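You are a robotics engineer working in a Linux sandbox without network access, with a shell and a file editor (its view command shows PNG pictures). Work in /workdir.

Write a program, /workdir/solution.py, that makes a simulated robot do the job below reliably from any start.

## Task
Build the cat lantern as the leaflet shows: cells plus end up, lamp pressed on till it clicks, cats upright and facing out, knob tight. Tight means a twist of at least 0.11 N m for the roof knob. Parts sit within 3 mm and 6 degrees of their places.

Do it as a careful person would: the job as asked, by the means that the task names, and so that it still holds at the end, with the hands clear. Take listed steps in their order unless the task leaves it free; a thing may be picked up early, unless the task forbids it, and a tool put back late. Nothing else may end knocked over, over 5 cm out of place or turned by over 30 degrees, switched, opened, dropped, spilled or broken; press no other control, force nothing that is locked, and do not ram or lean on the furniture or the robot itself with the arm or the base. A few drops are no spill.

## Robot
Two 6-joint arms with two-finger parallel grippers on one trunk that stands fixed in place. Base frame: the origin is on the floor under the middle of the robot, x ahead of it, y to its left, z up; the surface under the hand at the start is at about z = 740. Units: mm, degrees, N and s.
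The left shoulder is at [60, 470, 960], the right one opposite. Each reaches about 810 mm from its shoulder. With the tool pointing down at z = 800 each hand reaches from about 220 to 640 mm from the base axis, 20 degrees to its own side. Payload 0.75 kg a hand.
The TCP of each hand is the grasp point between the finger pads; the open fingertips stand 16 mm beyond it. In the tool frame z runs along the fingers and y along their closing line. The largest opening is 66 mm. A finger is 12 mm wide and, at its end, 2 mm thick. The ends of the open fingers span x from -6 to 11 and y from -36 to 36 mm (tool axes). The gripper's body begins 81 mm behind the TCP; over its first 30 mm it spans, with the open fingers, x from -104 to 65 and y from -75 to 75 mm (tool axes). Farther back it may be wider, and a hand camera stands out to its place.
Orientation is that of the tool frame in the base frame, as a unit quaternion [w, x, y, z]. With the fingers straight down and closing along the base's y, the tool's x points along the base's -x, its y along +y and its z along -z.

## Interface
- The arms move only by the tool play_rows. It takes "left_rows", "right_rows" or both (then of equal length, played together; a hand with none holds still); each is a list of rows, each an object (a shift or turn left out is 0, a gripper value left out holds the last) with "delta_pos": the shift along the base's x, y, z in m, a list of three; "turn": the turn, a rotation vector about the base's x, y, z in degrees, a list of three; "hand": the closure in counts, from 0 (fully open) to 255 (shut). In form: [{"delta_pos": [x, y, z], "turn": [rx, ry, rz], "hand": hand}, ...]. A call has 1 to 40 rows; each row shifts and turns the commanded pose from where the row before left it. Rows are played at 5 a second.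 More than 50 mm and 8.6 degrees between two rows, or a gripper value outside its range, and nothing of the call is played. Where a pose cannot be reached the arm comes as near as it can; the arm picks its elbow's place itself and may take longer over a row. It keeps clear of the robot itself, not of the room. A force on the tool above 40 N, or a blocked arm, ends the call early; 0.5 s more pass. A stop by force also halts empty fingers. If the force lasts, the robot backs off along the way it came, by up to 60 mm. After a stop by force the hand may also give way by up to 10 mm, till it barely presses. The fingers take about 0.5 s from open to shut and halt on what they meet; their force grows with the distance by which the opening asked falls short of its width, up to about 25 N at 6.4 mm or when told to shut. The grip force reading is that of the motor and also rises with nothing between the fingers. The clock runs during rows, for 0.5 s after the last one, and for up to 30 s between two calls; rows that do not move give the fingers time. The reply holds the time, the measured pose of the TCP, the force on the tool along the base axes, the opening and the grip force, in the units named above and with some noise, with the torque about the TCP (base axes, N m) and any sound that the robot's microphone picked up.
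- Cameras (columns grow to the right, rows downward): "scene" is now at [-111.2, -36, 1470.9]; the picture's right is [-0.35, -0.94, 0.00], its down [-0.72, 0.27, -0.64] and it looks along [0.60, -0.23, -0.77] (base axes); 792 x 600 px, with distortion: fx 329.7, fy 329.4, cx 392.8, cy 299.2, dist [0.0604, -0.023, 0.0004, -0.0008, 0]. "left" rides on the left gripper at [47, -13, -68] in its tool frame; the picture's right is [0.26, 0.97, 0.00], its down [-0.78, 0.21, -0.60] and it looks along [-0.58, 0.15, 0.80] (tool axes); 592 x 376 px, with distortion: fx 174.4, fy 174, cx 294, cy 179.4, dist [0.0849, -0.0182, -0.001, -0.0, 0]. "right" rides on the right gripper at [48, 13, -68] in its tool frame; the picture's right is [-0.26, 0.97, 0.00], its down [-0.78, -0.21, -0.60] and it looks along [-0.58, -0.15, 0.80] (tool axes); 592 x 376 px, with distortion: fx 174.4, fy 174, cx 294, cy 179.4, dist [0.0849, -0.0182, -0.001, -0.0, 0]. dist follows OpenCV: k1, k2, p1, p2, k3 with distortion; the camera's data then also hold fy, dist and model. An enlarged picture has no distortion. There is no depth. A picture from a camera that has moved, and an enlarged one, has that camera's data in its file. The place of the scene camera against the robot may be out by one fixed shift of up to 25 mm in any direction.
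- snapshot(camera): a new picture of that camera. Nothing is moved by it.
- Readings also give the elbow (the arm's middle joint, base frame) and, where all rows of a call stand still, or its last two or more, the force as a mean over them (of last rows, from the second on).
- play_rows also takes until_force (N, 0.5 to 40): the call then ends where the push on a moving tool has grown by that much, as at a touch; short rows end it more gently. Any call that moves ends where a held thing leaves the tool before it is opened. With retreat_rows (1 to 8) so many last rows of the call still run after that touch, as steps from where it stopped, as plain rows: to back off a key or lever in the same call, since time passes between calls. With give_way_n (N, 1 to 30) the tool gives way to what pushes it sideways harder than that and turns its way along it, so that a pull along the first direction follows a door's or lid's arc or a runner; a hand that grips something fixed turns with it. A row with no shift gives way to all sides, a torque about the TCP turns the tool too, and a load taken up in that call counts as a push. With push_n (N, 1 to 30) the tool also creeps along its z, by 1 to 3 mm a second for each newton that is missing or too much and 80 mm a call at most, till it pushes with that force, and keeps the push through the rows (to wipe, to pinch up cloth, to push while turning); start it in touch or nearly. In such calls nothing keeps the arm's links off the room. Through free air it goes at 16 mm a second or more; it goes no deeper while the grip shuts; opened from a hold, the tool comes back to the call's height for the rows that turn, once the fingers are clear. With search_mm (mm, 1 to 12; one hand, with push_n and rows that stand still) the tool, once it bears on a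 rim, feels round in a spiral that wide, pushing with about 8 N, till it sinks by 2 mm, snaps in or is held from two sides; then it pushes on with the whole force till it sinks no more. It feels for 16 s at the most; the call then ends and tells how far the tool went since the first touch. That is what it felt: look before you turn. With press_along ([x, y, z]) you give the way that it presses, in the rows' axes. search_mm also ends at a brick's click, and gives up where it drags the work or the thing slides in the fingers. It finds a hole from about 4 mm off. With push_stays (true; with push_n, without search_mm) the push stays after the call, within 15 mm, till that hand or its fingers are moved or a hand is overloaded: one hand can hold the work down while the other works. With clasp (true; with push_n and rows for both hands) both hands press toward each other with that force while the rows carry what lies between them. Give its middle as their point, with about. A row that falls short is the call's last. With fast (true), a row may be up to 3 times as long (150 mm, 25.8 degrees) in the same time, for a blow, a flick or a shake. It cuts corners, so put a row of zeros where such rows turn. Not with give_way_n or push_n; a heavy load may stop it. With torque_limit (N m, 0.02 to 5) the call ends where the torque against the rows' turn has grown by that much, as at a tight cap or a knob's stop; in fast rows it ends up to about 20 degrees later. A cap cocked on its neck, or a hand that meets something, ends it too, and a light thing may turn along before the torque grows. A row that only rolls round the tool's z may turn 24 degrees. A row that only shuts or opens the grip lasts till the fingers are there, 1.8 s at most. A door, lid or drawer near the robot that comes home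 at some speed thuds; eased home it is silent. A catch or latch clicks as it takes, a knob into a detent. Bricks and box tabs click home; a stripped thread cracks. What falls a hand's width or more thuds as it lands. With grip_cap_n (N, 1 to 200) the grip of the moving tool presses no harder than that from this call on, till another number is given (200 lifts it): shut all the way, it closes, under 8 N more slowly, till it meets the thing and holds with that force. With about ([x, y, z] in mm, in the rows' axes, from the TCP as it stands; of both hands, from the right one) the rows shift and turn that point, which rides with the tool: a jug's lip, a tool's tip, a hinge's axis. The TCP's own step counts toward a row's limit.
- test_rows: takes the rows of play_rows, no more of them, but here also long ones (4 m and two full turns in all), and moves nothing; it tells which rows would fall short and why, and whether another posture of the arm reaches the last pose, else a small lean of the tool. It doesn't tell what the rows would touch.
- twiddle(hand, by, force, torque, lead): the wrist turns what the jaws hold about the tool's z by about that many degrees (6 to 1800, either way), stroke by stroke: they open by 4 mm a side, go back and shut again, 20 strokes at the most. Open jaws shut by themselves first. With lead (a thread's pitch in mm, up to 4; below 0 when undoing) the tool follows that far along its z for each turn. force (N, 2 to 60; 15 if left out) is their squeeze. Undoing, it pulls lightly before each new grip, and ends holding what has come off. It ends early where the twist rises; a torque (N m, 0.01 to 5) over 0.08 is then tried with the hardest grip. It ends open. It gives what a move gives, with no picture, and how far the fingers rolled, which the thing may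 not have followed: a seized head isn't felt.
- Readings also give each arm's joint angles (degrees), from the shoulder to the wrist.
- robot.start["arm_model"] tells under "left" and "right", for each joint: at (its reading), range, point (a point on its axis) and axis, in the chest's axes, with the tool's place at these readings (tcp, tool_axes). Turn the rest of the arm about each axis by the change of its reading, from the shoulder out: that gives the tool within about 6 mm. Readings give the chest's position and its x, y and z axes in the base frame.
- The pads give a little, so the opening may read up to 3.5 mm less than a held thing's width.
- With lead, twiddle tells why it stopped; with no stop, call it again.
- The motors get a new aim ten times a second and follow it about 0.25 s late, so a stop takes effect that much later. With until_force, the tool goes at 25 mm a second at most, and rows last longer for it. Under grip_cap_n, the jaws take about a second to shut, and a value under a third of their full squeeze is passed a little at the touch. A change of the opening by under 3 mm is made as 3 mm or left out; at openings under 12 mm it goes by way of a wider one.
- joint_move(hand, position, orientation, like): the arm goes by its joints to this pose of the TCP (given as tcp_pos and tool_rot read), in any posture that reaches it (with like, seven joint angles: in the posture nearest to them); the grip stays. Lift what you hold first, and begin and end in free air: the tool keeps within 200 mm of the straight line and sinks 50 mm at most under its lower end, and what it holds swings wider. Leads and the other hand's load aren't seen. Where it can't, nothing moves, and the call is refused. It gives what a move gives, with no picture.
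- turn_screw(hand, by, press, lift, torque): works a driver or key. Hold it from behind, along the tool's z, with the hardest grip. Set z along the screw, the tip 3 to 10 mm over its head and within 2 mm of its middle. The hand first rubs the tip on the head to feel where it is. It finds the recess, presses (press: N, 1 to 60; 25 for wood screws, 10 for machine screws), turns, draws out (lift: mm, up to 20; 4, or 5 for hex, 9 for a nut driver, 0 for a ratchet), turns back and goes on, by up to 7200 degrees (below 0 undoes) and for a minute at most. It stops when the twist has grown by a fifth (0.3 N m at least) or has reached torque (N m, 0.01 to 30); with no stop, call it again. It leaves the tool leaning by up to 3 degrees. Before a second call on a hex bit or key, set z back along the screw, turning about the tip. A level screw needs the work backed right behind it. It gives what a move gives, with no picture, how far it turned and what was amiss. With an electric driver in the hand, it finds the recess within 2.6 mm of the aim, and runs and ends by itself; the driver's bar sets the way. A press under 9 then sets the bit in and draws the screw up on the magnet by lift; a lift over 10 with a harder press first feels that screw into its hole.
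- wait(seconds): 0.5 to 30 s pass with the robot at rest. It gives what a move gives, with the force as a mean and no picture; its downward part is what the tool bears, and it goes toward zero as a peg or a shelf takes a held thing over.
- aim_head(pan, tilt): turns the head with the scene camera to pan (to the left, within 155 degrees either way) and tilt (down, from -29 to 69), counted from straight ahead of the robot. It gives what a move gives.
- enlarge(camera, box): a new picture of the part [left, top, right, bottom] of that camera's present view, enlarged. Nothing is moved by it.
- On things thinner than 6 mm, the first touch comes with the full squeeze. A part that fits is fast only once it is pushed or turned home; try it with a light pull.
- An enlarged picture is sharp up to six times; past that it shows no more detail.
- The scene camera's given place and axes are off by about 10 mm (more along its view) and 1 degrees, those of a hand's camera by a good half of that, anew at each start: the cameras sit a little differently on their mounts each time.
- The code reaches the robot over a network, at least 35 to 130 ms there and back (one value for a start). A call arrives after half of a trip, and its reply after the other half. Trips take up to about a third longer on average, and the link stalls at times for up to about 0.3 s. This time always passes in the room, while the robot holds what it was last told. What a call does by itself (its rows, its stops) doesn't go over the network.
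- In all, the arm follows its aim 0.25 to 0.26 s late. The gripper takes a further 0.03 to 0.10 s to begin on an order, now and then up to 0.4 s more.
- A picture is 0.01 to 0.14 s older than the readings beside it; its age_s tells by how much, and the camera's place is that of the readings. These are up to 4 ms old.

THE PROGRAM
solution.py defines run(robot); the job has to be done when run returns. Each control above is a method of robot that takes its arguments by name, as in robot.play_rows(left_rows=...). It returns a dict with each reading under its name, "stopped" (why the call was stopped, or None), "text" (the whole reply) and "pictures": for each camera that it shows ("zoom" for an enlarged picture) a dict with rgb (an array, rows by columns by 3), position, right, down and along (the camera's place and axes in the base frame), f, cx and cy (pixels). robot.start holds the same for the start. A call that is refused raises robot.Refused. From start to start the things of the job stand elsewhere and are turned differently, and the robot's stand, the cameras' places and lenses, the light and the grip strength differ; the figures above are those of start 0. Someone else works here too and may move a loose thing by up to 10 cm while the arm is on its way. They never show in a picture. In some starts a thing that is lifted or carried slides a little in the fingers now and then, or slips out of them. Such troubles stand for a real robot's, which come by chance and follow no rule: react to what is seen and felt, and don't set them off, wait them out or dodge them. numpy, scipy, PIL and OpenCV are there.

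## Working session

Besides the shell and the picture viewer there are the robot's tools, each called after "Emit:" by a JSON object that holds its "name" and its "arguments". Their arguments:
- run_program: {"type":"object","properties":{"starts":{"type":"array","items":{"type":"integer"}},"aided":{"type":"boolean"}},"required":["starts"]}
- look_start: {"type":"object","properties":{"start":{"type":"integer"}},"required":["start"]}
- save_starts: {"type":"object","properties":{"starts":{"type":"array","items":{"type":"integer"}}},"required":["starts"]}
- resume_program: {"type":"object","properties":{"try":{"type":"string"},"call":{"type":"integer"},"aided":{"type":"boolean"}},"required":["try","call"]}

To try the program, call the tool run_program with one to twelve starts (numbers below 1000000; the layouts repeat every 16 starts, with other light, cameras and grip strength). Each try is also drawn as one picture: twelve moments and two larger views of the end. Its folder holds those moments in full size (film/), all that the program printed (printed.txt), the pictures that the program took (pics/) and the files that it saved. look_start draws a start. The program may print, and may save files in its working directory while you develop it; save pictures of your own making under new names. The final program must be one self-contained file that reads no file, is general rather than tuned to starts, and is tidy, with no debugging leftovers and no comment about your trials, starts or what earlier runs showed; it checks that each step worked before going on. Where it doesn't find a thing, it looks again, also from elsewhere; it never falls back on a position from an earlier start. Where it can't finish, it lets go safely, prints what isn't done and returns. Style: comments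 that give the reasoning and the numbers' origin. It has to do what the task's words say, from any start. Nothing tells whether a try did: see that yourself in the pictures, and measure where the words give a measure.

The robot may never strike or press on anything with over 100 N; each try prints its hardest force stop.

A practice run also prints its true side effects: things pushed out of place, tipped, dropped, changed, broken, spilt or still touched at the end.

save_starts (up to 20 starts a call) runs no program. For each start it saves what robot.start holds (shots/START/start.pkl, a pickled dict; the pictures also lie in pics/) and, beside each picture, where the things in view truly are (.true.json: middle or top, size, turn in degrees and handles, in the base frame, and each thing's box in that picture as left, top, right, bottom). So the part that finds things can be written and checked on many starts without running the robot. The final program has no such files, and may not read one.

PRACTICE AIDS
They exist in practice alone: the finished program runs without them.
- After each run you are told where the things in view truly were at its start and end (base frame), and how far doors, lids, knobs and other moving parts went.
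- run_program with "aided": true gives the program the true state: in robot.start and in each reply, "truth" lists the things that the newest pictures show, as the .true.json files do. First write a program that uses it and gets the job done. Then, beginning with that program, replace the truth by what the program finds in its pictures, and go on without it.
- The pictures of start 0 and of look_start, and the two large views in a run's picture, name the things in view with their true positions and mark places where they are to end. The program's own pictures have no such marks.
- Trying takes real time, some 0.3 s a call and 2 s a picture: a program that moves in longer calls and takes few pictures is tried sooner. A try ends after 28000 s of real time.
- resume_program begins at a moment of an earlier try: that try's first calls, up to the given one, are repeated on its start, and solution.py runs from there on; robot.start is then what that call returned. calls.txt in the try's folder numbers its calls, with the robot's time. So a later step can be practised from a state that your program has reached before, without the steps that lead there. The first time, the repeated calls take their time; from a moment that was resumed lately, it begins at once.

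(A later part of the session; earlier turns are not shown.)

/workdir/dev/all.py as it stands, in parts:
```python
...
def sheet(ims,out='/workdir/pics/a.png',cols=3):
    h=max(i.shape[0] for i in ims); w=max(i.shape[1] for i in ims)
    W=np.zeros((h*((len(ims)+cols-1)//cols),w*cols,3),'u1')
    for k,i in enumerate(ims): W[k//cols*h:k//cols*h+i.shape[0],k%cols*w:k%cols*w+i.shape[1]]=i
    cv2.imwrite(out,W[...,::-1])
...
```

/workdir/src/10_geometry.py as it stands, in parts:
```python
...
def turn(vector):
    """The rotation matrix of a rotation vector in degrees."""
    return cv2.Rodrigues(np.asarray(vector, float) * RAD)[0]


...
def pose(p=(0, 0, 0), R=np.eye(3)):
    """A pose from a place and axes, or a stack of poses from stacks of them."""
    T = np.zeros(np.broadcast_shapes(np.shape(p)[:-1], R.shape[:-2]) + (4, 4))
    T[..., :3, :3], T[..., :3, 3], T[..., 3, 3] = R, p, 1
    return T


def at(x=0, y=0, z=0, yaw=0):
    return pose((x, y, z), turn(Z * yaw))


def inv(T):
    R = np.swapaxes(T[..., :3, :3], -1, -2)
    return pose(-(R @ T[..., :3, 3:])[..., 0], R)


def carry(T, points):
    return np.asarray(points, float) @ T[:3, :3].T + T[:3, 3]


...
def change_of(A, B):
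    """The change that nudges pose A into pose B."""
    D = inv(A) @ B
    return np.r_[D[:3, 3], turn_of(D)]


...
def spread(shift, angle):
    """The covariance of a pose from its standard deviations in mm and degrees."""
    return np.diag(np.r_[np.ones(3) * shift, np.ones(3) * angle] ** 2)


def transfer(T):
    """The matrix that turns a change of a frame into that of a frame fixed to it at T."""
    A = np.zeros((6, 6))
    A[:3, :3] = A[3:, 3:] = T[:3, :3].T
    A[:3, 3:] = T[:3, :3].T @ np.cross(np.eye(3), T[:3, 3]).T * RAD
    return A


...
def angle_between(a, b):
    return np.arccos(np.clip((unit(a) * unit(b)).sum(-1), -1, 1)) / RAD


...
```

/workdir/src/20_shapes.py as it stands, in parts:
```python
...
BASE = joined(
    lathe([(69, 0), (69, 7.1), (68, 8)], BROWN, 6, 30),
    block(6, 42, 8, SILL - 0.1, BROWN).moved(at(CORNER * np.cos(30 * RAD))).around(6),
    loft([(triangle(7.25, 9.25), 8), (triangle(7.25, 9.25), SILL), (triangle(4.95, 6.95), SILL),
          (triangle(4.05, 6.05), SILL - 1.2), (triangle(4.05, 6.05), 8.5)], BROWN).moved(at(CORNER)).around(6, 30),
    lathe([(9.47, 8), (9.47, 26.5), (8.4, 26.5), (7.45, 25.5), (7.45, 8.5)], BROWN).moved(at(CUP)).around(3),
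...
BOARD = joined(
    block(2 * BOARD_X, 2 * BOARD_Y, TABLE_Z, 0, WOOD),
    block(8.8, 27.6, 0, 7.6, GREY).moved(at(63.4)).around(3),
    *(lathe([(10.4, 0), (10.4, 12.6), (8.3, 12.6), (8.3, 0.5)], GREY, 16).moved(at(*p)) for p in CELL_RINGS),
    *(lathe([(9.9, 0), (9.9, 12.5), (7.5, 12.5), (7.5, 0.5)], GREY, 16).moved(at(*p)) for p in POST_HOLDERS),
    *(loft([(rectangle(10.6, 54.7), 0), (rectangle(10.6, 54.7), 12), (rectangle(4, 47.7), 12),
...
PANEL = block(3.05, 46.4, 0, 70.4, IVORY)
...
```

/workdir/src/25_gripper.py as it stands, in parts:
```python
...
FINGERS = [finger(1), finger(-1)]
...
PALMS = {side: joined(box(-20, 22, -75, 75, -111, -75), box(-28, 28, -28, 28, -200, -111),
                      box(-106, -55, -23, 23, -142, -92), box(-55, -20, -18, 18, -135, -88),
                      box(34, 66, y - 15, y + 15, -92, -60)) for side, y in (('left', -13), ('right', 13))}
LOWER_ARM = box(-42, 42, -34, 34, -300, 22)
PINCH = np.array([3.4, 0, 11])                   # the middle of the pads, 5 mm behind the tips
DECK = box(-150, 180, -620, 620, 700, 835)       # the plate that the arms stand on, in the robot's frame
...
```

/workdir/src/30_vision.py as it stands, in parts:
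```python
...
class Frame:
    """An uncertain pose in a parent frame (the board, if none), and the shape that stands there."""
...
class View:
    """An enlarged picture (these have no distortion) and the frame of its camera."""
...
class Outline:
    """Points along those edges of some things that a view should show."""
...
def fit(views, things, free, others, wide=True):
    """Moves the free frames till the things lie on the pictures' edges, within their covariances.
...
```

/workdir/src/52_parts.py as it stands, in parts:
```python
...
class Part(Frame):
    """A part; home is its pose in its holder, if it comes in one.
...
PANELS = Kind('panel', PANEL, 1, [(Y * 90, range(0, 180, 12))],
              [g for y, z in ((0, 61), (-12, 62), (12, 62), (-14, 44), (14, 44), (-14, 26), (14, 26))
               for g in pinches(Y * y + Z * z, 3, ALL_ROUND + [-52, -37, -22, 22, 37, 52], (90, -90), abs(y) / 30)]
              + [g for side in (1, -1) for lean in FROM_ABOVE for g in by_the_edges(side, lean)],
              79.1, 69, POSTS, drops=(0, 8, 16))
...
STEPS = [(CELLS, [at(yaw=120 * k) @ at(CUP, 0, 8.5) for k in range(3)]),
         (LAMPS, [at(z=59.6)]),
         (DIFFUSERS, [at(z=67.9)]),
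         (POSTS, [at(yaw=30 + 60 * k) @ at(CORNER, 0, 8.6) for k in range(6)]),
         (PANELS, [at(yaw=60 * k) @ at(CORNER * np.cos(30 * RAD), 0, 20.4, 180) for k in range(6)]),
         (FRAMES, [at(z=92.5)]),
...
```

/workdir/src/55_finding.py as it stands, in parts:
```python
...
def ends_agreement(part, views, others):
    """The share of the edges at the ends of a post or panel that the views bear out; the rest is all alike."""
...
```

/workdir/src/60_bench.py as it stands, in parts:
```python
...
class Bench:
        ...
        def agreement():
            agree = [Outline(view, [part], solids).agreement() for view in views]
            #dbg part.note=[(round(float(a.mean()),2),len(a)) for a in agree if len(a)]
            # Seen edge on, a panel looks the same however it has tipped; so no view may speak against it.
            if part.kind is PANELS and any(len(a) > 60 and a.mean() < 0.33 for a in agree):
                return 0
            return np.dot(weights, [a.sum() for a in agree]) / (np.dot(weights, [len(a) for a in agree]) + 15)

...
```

```bash
cd /workdir && sleep 60; cat /tmp/cap1.txt /tmp/cap2.txt; ls keep/pan; cat > dev/pn.py <<'EOF'
# pn.py : loads captured held-panel measurements
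from all import *
import pickle,glob,sys
np.set_printoptions(precision=2,suppress=True,linewidth=200)
KINDS={k.name:k for k,_ in STEPS}
def load(run):
    d='/workdir/runs/'+run; files=sorted(glob.glob(d+'/pics/*_zoom.png'),key=lambda f:int(f.split('/')[-1].split('_')[0]))
    for m in pickle.load(open('/workdir/keep/pan/%s.pkl'%run,'rb')):
        m['files']=[files[k] for k in m['ks']]; yield m
def scene(m):
    tool=Frame(m['tool']); cam=Frame(m['cam'],parent=tool); eye=Frame(m['eye'])
    views=[View(dict(p,rgb=cv2.imread(f)[...,::-1].copy()),cam if i else eye) for i,(p,f) in enumerate(zip(m['pics'],m['files']))]
    part=Part(PANELS,m['T']); part.parent=tool
    solids=[Frame(at(),shape=BOARD),Frame(at(),shape=BASE),Frame(m['deck'],shape=DECK),part]+[Part(KINDS[n],T) for n,T in m['parts']]
    for side,Ts in zip(('right','left'),m['bodies']):
        solids+=[Frame(T,shape=s) for T,s in zip(Ts,[*FINGERS,PALMS[side],LOWER_ARM])]
    return views,part,solids
def rate(views,part,solids):
    ag=[Outline(v,[part],solids).agreement() for v in views]; w=[.5,1,1][:len(ag)]
    return np.dot(w,[a.sum() for a in ag])/(np.dot(w,[len(a) for a in ag])+15),[(round(float(a.mean()),2),len(a)) for a in ag if len(a)]
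def draw(v,part,solids):
    im=v.smooth.copy(); o=Outline(v,[part],solids,most=1500)
    for q,a in zip(o.pixels,o.agreement()): cv2.circle(im,tuple(np.round(q*8).astype(int)),6,(0,255,0) if a else (255,0,255),-1,cv2.LINE_AA,3)
    return im[...,::-1]
EOF
cat dev/all.py
```

```text
Stopped: no hand can bring a panel to its place.  Not done: panel, top frame, roof, knob, tightening the knob
025_start96 20 744
The lantern is built.
025_start87 23 973
025_start87.pkl
025_start96.pkl
import glob,pickle,time,json,sys,os,re
ALL=[]
def dbg(*a): pass
def keep(*a): pass
for _f in sorted(glob.glob('/workdir/src/*.py')): exec(compile(re.sub(r'(?m)^(\s*)#dbg ',r'\1',open(_f).read()),_f,'exec'))
np.set_printoptions(precision=2,suppress=True,linewidth=200)
def load(run):
    L=pickle.load(open(f'/workdir/runs/{run}/log.pkl','rb'))
    for l in L:
        if 'pic' in l and l['pic']['rgb'].ndim<3: l['pic']['rgb']=cv2.imdecode(l['pic']['rgb'],1)
    return L
def static():
    return [Frame(at(),shape=BOARD),Frame(at(),shape=BASE),Frame(at(*FRAME_REST),shape=FRAME)]+[Frame(at(*p,1,-90),shape=POST) for p in POST_HOLDERS]+[Frame(at(*p,.3)@pose(R=turn(Y*2.3)),shape=PANEL) for p in PANEL_RACKS]
def overlay(v,things,others=(),sc=1,title=''):
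    im=cv2.resize(v.smooth,None,fx=sc,fy=sc,interpolation=cv2.INTER_CUBIC)
    o=Outline(v,list(things),list(others),most=3000); ok=o.agreement()
    for q,a in zip(o.pixels,ok):
        cv2.circle(im,tuple(np.round(((q+.5)*sc-.5)*8).astype(int)),6,(0,255,0) if a else (255,0,255),-1,cv2.LINE_AA,3)
    cv2.putText(im,title,(3,14),0,.5,(0,255,255),1)
    return im
def sheet(ims,out='/workdir/pics/a.png',cols=3):
    h=max(i.shape[0] for i in ims); w=max(i.shape[1] for i in ims)
    W=np.zeros((h*((len(ims)+cols-1)//cols),w*cols,3),'u1')
    for k,i in enumerate(ims): W[k//cols*h:k//cols*h+i.shape[0],k%cols*w:k%cols*w+i.shape[1]]=i
    cv2.imwrite(out,W[...,::-1])
class Fake:
    def __init__(s,n): s.start=pickle.load(open(f'/workdir/shots/{n}/start.pkl','rb'))
POST00={0:(382,42),1:(482,-8),2:(482,42),3:(432,92),4:(482,42),5:(382,-58),6:(482,-8),7:(432,-108),8:(432,42),9:(382,-58),10:(382,92),11:(432,-8),12:(432,92),13:(432,-8),14:(482,-58),15:(432,92)}
def origin(n): return np.array([POST00[n%16][0]+8,POST00[n%16][1]-122,754.])
def rundir(run):
    return (glob.glob(f'/workdir/keep/{run}*')+glob.glob(f'/workdir/runs/{run}*'))[0]
class Log:
    def __init__(s,run):
        s.d=rundir(run); s.all=pickle.load(open(s.d+'/log.pkl','rb')); s.start=s.all[0][2]
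        s.calls=[l for l in s.all if l[0]!='note']; s.notes=[l[1] for l in s.all if l[0]=='note']
    def pic(s,n):
        k=sum(c[0]=='enlarge' for c in s.calls[:n]); f=sorted(glob.glob(s.d+'/pics/*_zoom.png'),key=lambda f:int(f.split('/')[-1].split('_')[0]))[k]
        p=s.calls[n][2]['pictures']['zoom']; return dict(p,rgb=cv2.imread(f)[...,::-1].copy())
def survey(n):
    """scene views, hand views (frozen), truth of survey run of layout n"""
    L=Log('0[01][089]_start%d'%(16+n)); S=[]; H=[]
    for k in L.notes:
        v=View(L.pic(k['n']),Frame(k['cam'])); v.n=k['n']
        v.covers=[Frame(k['deck'],shape=DECK)]
        for T,w,F,side in zip(k['tools'],k['widths'],k['forearms'],('right','left')):
            v.covers+=[Frame(T@at(y=s*w/2),shape=f) for f,s in zip(FINGERS,(1,-1))]+[Frame(T,shape=PALMS[side]),Frame(F,shape=LOWER_ARM)]
        (S if k['tag']=='scene' else H).append(v)
    tr={(t['name'],tuple(t['centre'])):t for k in L.notes for t in L.calls[k['n']][2].get('truth',[]) if 'centre' in t}
    return S,H,list(tr.values()),L
```

```bash
cd /workdir/dev && cat > pn1.py <<'EOF'
from pn import *
M=[m for m in load('025_start96')]
for m in M: 
    v,p,s=scene(m); print(m['call'],m['side'],rate(v,p,s)[1],'pinch',carry(inv(m['T']),PINCH),'tilt',angle_between(m['T'][:3,2],-Z).round(1))
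ims=[]
for m in M:
    if m['call'] not in (650,655,660): continue
    v,p,s=scene(m); T0=p.T; res=[]
    for dy in (-6,-3,0,3,6):
      for dz in (-6,-3,0,3,6):
        for rx in (-5,0,5):
            p.T=T0@at(0,dy,dz)@pose(PANEL.middle,turn(X*rx))@pose(-PANEL.middle); J=transfer(pose(-PINCH)@p.T); p.cov=J@spread((2,.6,2),(.8,3,2))@J.T
            fit(v,[p],[p],s,wide=False); res.append((rate(v,p,s),ends_agreement(p,v,s),p.T))
    res.sort(key=lambda r:-r[0][0]); p.T=T0; print(m['call'],'now',rate(v,p,s),round(ends_agreement(p,v,s),2))
    for r in res[:12:3]: print('   ',round(r[0][0],3),r[0][1],round(r[1],2),change_of(T0,r[2]))
    p.T=T0; a=[draw(x,p,s) for x in v[:2]]; p.T=res[0][2]; ims+=a+[draw(x,p,s) for x in v[:2]]
sheet([i[...,::-1] for i in ims[:8]],cols=2)
EOF
python pn1.py
```

```text
501 left [(0.86, 116), (0.95, 243)] pinch [-0.03 -1.06 59.75] tilt 21.9
506 left [(0.89, 114), (0.92, 238), (0.95, 237)] pinch [-0.06 -1.03 59.64] tilt 21.8
512 left [(0.92, 93), (0.92, 239), (0.95, 231)] pinch [-0.11 -1.32 59.47] tilt 21.7
541 left [(0.5, 8), (0.94, 252)] pinch [-0.2   0.5  60.46] tilt 44.7
546 left [(0.4, 5), (0.92, 253), (0.96, 254)] pinch [-0.18  0.48 60.48] tilt 44.8
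552 left [(0.25, 4), (0.94, 222), (0.97, 220)] pinch [-0.1  -0.2  60.27] tilt 44.9
575 left [(0.91, 150), (0.97, 228)] pinch [-0.12 -0.76 61.54] tilt 45.5
580 left [(0.91, 147), (0.98, 229), (0.97, 190)] pinch [-0.16 -0.82 61.85] tilt 45.3
585 left [(0.94, 128), (0.97, 225), (0.97, 203)] pinch [-0.13 -0.78 61.65] tilt 45.4
611 left [(0.87, 151), (0.92, 251)] pinch [-0.17  0.8  60.34] tilt 29.6
616 left [(0.75, 144), (0.92, 253), (0.96, 228)] pinch [-0.27  1.22 60.79] tilt 29.8
621 left [(0.66, 132), (0.91, 233), (0.99, 235)] pinch [-0.25  1.1  60.79] tilt 29.9
650 right [(0.74, 57), (0.79, 245)] pinch [ -0.35 -11.65  62.93] tilt 51.6
655 right [(0.91, 64), (0.81, 242), (0.87, 249)] pinch [ -0.62 -13.19  64.06] tilt 51.8
660 right [(0.93, 68), (0.85, 227), (0.95, 229)] pinch [ -0.69 -13.22  64.16] tilt 52.0
705 left [(0.66, 139), (0.98, 268)] pinch [ 0.15 14.44 26.51] tilt 30.4
718 right [(0.78, 118), (0.93, 213)] pinch [  0.16 -11.79  62.57] tilt 29.8
723 right [(0.85, 72), (0.94, 211)] pinch [  0.21 -11.47  62.23] tilt 29.4
728 right [(0.92, 73), (0.92, 210), (0.95, 216)] pinch [  0.33 -11.04  61.86] tilt 29.0
734 right [(0.92, 62), (0.94, 185), (0.96, 226)] pinch [  0.33 -11.06  61.95] tilt 29.3
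650 now (np.float64(0.7417677642980935), [(0.74, 57), (0.79, 245)]) 0.66
    0.79 [(0.86, 58), (0.83, 242)] 0.67 [ 0.11  0.76 -1.3  -0.98  0.22 -0.07]
    0.788 [(0.84, 58), (0.83, 241)] 0.67 [ 0.26  2.04 -1.19  1.22 -0.1  -0.  ]
    0.785 [(0.85, 59), (0.83, 241)] 0.67 [ 0.14  1.   -1.27 -0.77  0.19 -0.07]
    0.783 [(0.83, 58), (0.83, 242)] 0.65 [ 0.25  1.8  -1.46  0.37  0.03 -0.05]
655 now (np.float64(0.8215613382899628), [(0.91, 64), (0.81, 242), (0.87, 249)]) 0.73
    0.838 [(0.94, 63), (0.84, 240), (0.87, 249)] 0.75 [ 0.11  0.84 -0.77  0.22  0.04 -0.02]
    0.831 [(0.92, 63), (0.82, 241), (0.88, 249)] 0.76 [ 0.02  0.15 -0.38 -0.32  0.06 -0.01]
    0.831 [(0.92, 63), (0.82, 240), (0.88, 249)] 0.75 [ 0.05  0.4  -0.49 -0.03  0.02 -0.01]
    0.829 [(0.92, 63), (0.82, 240), (0.88, 249)] 0.75 [ 0.04  0.34 -0.41 -0.07  0.02 -0.  ]
660 now (np.float64(0.8722772277227723), [(0.93, 68), (0.85, 227), (0.95, 229)]) 0.79
    0.88 [(0.94, 66), (0.86, 224), (0.95, 229)] 0.83 [-0.02  0.04  0.16  0.34 -0.08  0.07]
    0.877 [(0.92, 66), (0.86, 225), (0.94, 229)] 0.82 [-0.02  0.02  0.09  0.27 -0.06  0.06]
    0.873 [(0.92, 66), (0.86, 224), (0.93, 229)] 0.81 [-0.01  0.1   0.04  0.29 -0.07  0.06]
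    0.873 [(0.91, 66), (0.85, 225), (0.94, 229)] 0.8 [-0.01  0.01 -0.04  0.06 -0.02  0.04]
```

View /workdir/pics/a.png

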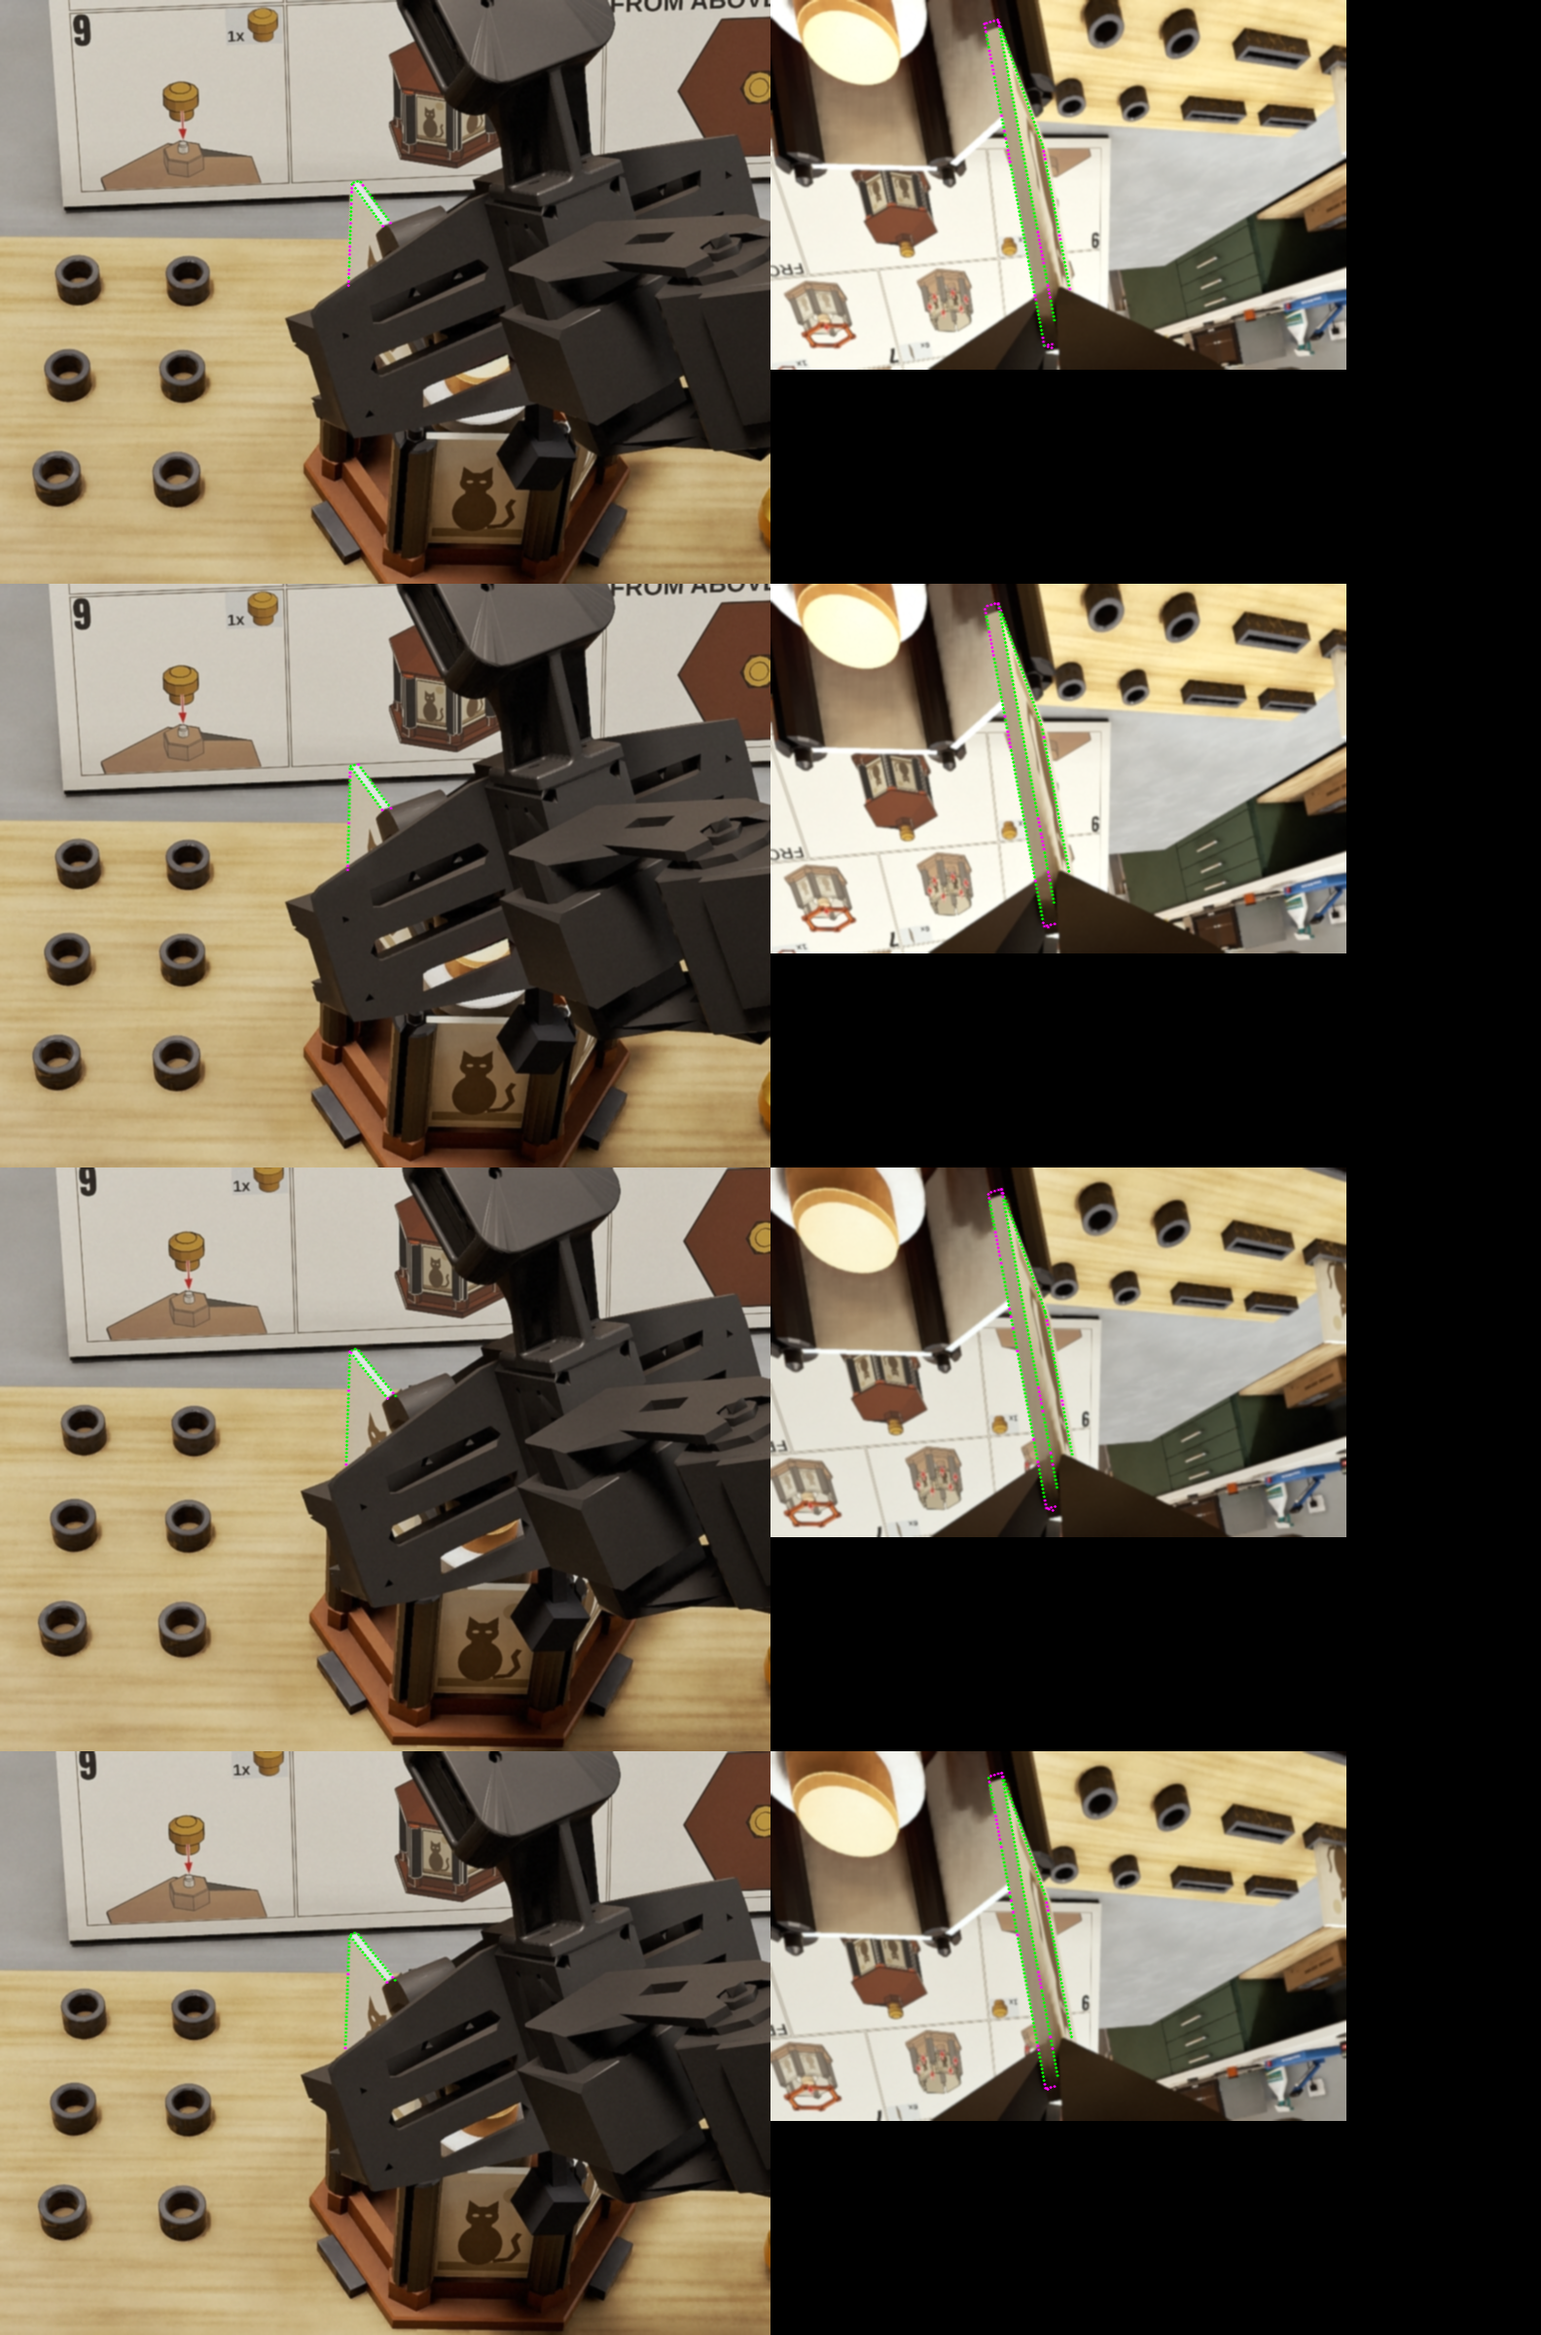

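```bash
cd /workdir && pkill -f cap.py; sed -n 1,175p src/10_geometry.py | grep -E "^def |^class |^[A-Z_, ]+ =|    def " ; cat dev/state.py; sed -n 1,60p dev/p3.py
```

```text
X, Y, Z = np.eye(3)
RAD = np.pi / 180
def unit(v):
def turn(vector):
def turn_of(R):
def pose(p=(0, 0, 0), R=np.eye(3)):
    T = np.zeros(np.broadcast_shapes(np.shape(p)[:-1], R.shape[:-2]) + (4, 4))
def at(x=0, y=0, z=0, yaw=0):
def inv(T):
    R = np.swapaxes(T[..., :3, :3], -1, -2)
def carry(T, points):
def nudged(T, change):
def change_of(A, B):
    D = inv(A) @ B
def shifted(T, shift):
def spread(shift, angle):
def transfer(T):
    A = np.zeros((6, 6))
def heading(angle):
def bearing(v):
def wrapped(angle, period=360):
def angle_between(a, b):
class Shape:
    def __init__(self, triangles, colours, edges, normals, sharp):
    def moved(self, T):
    def around(self, count, phase=0):
def joined(*shapes):
def loft(layers, colour):
def polygon(count, radius, phase=0):
def slab(x0, x1, y0, y1):
def rectangle(x, y):
def lathe(profile, colour, count=24, phase=0):
def block(x, y, z0, z1, colour):

# ---- dev: state snapshots for resume_program
import pickle, base64, zlib
def slim(start):
    s={a:b for a,b in start.items() if a!='pictures'}
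    s['pictures']={a:dict({x:y for x,y in p.items() if x!='rgb'},shape=np.shape(p['rgb'])) for a,p in start['pictures'].items()}
    return s
def dump_state(b):
    return pickle.loads(pickle.dumps(dict(start=slim(b.robot.start),eye=b.eye.T,deck=b.deck.T,leaflet=(b.leaflet.T,b.leaflet.shape is LEAFLET),
        arms=[{k:v for k,v in a.__dict__.items() if isinstance(v,(np.ndarray,float,int)) or k=='sightings'} for a in b.arms],
        parts=[(p.kind.name,{k:v for k,v in p.__dict__.items() if k not in('kind','shape','points','parent')},[a.tool for a in b.arms].index(p.parent) if p.parent else None) for p in b.parts])))
def load_state(b,s):
    b.eye.T,b.deck.T,b.surveyed=s['eye'],s['deck'],True
    b.leaflet=Frame(s['leaflet'][0],shape=LEAFLET if s['leaflet'][1] else WEDGE)
    for a,d in zip(b.arms,s['arms']): a.__dict__.update(d); a.update()
    K={k.name:k for k,_ in STEPS}; b.parts=[]
    for name,d,held in s['parts']:
        p=Part(K[name],d['T']); p.__dict__.update(d); p.parent=None if held is None else b.arms[held].tool; b.parts.append(p)
def fat(start):
    for p in start['pictures'].values(): p['rgb']=np.zeros(p['shape'],np.uint8)
    return start
# kinematic dry run of the whole Builder on the 16 layouts (perfect arm, perfect sight)
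exec(open('all.py').read()); exec(open('p2.py').read().split('def sim')[0].replace('from all import *',''))
OUT=[]; V=os.environ.get('V')
def dbg(*a):
    s=' '.join(('%.1f'%x if isinstance(x,(float,np.floating)) else str(x)) for x in a)
    if V: print(s)
    if a[0] in('TROUBLE','GAVE UP') or 'NARROW' in s: OUT.append(CUR[0]+': '+s[:14]+s[-40:].split(']')[-1])
    if a[0]=='CHOSE': CUR[0]=a[1]
CUR=['']; ROWS=[0]
def mark(b): pass
def follow(s,path,free=True,push=0,**k):
    s.q=np.array(path[-1]); ROWS[0]+=len(path)+5.5; s.update(); s.force=0; s.sent=chain(s.q)[0]
    if room_in_joints(s.q)<-5: OUT.append('JOINT %s %s'%(CUR[0],s.q))
    if push>23: s.sounds.append('snap')
    s.twist=0
    return {'stopped':None}
def grip(s,width,most=200):
    s.width=width if width else s.last; s.update(); ROWS[0]+=6
def send(s,poses,**k): s.twist=1; ROWS[0]+=4
Arm.follow,Arm.grip,Arm.send=follow,grip,send
_take=Builder.take
def take(s,arm,part,g,w,most=200): arm.last=w; return _take(s,arm,part,g,w,most)
Builder.take=take
_ho=Builder.hand_over
def ho(s,*a): N['pass']+=1; return _ho(s,*a)
Builder.hand_over=ho
_cs=Builder.check_seated
_tk=Builder.turn_knob
def tk(s,arm,axis,way):
    n=len(stroke(arm,axis,arm.tool.T,way)); N.setdefault('strokes',[]).append((n*8,round(angle_between(arm.tool.T[:3,2],-Z)))); _tk(s,arm,axis,way); return len(N['strokes'])>2
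Builder.turn_knob=tk
_wk=Builder.wring_knob
def wk(s,arm,axis):
    N['wring']=(round(angle_between(arm.tool.T[:3,2],-Z)),np.round(arm.q),np.round(arm.joints(screwed(arm.tool.T,axis,np.array([-12])))[0]-arm.q,1)); return _wk(s,arm,axis)
Builder.wring_knob=wk
def me(s,arm,part,guesses,*a): part.T=guesses[0][0]; return True
Bench.measure=me; Bench.follow_board=lambda s:None; Builder.survey=lambda s:None
SKIP=[K[k] for k in os.environ.get('SKIP','').split(',') if k]
for n in map(int,sys.argv[1:]):
    t=time.time(); OUT.clear(); N={'pass':0}; ROWS[0]=0
    B=Builder(Fake(n)); B.bench=bench(n)
    for a in B.bench.arms: a.force=0
    try: B.build(); B.withdraw()
    except Trouble as e: OUT.append('GAVE UP %s'%e)
    print(n,'%.0fs'%(time.time()-t),N,'sim %.0f'%(ROWS[0]/5),OUT,flush=True)
```

```bash
cd /workdir && ls && wc -l src/*
```

```text
build.py
dev
endsheet.py
keep
lg.sh
mont.py
old
ov.py
pics
rep.py
runs
shots
show_truth.py
solution.py
src
start0
tr.sh
   175 src/10_geometry.py
    68 src/20_shapes.py
    25 src/25_gripper.py
   276 src/30_vision.py
    73 src/35_plan_view.py
    63 src/40_arm.py
   225 src/45_hand.py
    64 src/50_room.py
    98 src/52_parts.py
   253 src/55_finding.py
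   421 src/60_bench.py
   252 src/65_planning.py
   499 src/70_building.py
  2492 total
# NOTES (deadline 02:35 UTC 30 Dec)
Leaflet order: base(already in nest), 3 cells, lamp (click), diffuser, 6 posts (keyed), 6 panels (cat out), top frame, roof, knob.
shots/N (0..15) saved starts; show_truth.py prints them. mont.py out cols scale files = montage.
Truth lists max 16 things in view. Lying cells: layouts 1,2,3,7,8,9,11,14; diffuser upside down: 1, on side: 3; knob lying: 4; cells unseen at start: 4, 11.
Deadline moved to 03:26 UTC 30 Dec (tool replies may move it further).
Sim cost: ~0.55 s real per sim s, pic 0.4-0.8 s, starts run one after another (+10 s each). run_program output is long: keep prints short (read printed.txt instead).
Hidden cells in 4, 11 stand behind the last panel row. Arm = ViperX300 (ALOHA2): L 305.85/300/199.7. Unreachable row => commanded pose is reset to what was reached.
post00 (nearest/rightmost post) per layout: 0:(382,42) 1:(482,-8) 2:(482,42) 3:(432,92) 4:(482,42) 5:(382,-58) 6:(482,-8) 7:(432,-108) 8:(432,42) 9:(382,-58) 10:(382,92) 11:(432,-8) 12:(432,92) 13:(432,-8) 14:(482,-58) 15:(432,92)
=> tilted grasps and hand-to-hand passing are needed (panels out of right arm's reach, lantern partly out of left's).
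dev/k.py = exploration helper (B, goq, fk, ik, tool(az,tilt,roll), zoom). runs/004_start5 = close-ups of base, posts, frame, roof, panel (log.pkl has pics).
Joint readings: right = my q; left = my q with joints 1,4,6 negated. Posts: 3-fold symmetric, roundish, 3 grooves, conical pin on top; sockets truncated triangles.
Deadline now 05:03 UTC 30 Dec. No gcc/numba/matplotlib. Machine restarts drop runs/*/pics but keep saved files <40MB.
Plan: src/*.py concatenated by build.py into solution.py. World frame = lantern base centre on board top. Model-based edge fitting (meshes), online arm calibration.
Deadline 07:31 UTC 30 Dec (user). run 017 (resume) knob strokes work
run 018 (32..46 subset): 32,39,40,42 BUILT; 36 knob blocked; 7 of 12 'simulator could not run' (died in search step; memory?). 5 parallel = 87 min. used starts 32-37,39,40,42,43,45,46
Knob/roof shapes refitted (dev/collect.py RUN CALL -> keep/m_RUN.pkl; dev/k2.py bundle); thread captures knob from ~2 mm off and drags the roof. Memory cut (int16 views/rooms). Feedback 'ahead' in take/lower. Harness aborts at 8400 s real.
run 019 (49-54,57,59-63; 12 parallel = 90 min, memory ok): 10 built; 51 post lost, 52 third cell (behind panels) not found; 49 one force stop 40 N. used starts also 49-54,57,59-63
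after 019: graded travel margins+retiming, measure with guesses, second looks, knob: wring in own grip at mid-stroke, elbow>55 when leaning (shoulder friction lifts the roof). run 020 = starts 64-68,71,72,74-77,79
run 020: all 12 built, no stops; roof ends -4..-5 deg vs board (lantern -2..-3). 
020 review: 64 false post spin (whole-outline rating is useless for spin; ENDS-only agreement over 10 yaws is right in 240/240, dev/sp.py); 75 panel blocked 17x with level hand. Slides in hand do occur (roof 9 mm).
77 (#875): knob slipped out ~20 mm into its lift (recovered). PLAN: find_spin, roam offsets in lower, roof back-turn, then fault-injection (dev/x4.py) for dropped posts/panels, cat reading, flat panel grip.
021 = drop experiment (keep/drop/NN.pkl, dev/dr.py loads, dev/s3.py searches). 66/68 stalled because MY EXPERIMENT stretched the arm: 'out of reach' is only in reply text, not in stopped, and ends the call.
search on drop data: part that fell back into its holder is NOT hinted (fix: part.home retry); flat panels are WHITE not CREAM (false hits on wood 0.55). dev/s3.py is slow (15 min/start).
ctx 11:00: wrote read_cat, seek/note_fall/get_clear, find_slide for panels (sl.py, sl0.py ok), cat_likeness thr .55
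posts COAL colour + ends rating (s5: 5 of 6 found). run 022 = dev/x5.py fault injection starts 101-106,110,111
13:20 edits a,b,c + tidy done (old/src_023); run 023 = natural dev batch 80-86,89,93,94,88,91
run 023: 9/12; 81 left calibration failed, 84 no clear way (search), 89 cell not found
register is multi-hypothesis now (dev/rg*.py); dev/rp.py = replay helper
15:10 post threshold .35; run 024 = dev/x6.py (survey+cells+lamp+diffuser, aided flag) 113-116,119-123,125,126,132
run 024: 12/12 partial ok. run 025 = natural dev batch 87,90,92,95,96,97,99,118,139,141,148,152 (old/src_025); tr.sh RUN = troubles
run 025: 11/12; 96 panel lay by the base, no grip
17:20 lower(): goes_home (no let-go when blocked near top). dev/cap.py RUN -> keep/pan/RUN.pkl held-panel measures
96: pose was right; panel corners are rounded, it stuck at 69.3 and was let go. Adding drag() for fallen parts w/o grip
```

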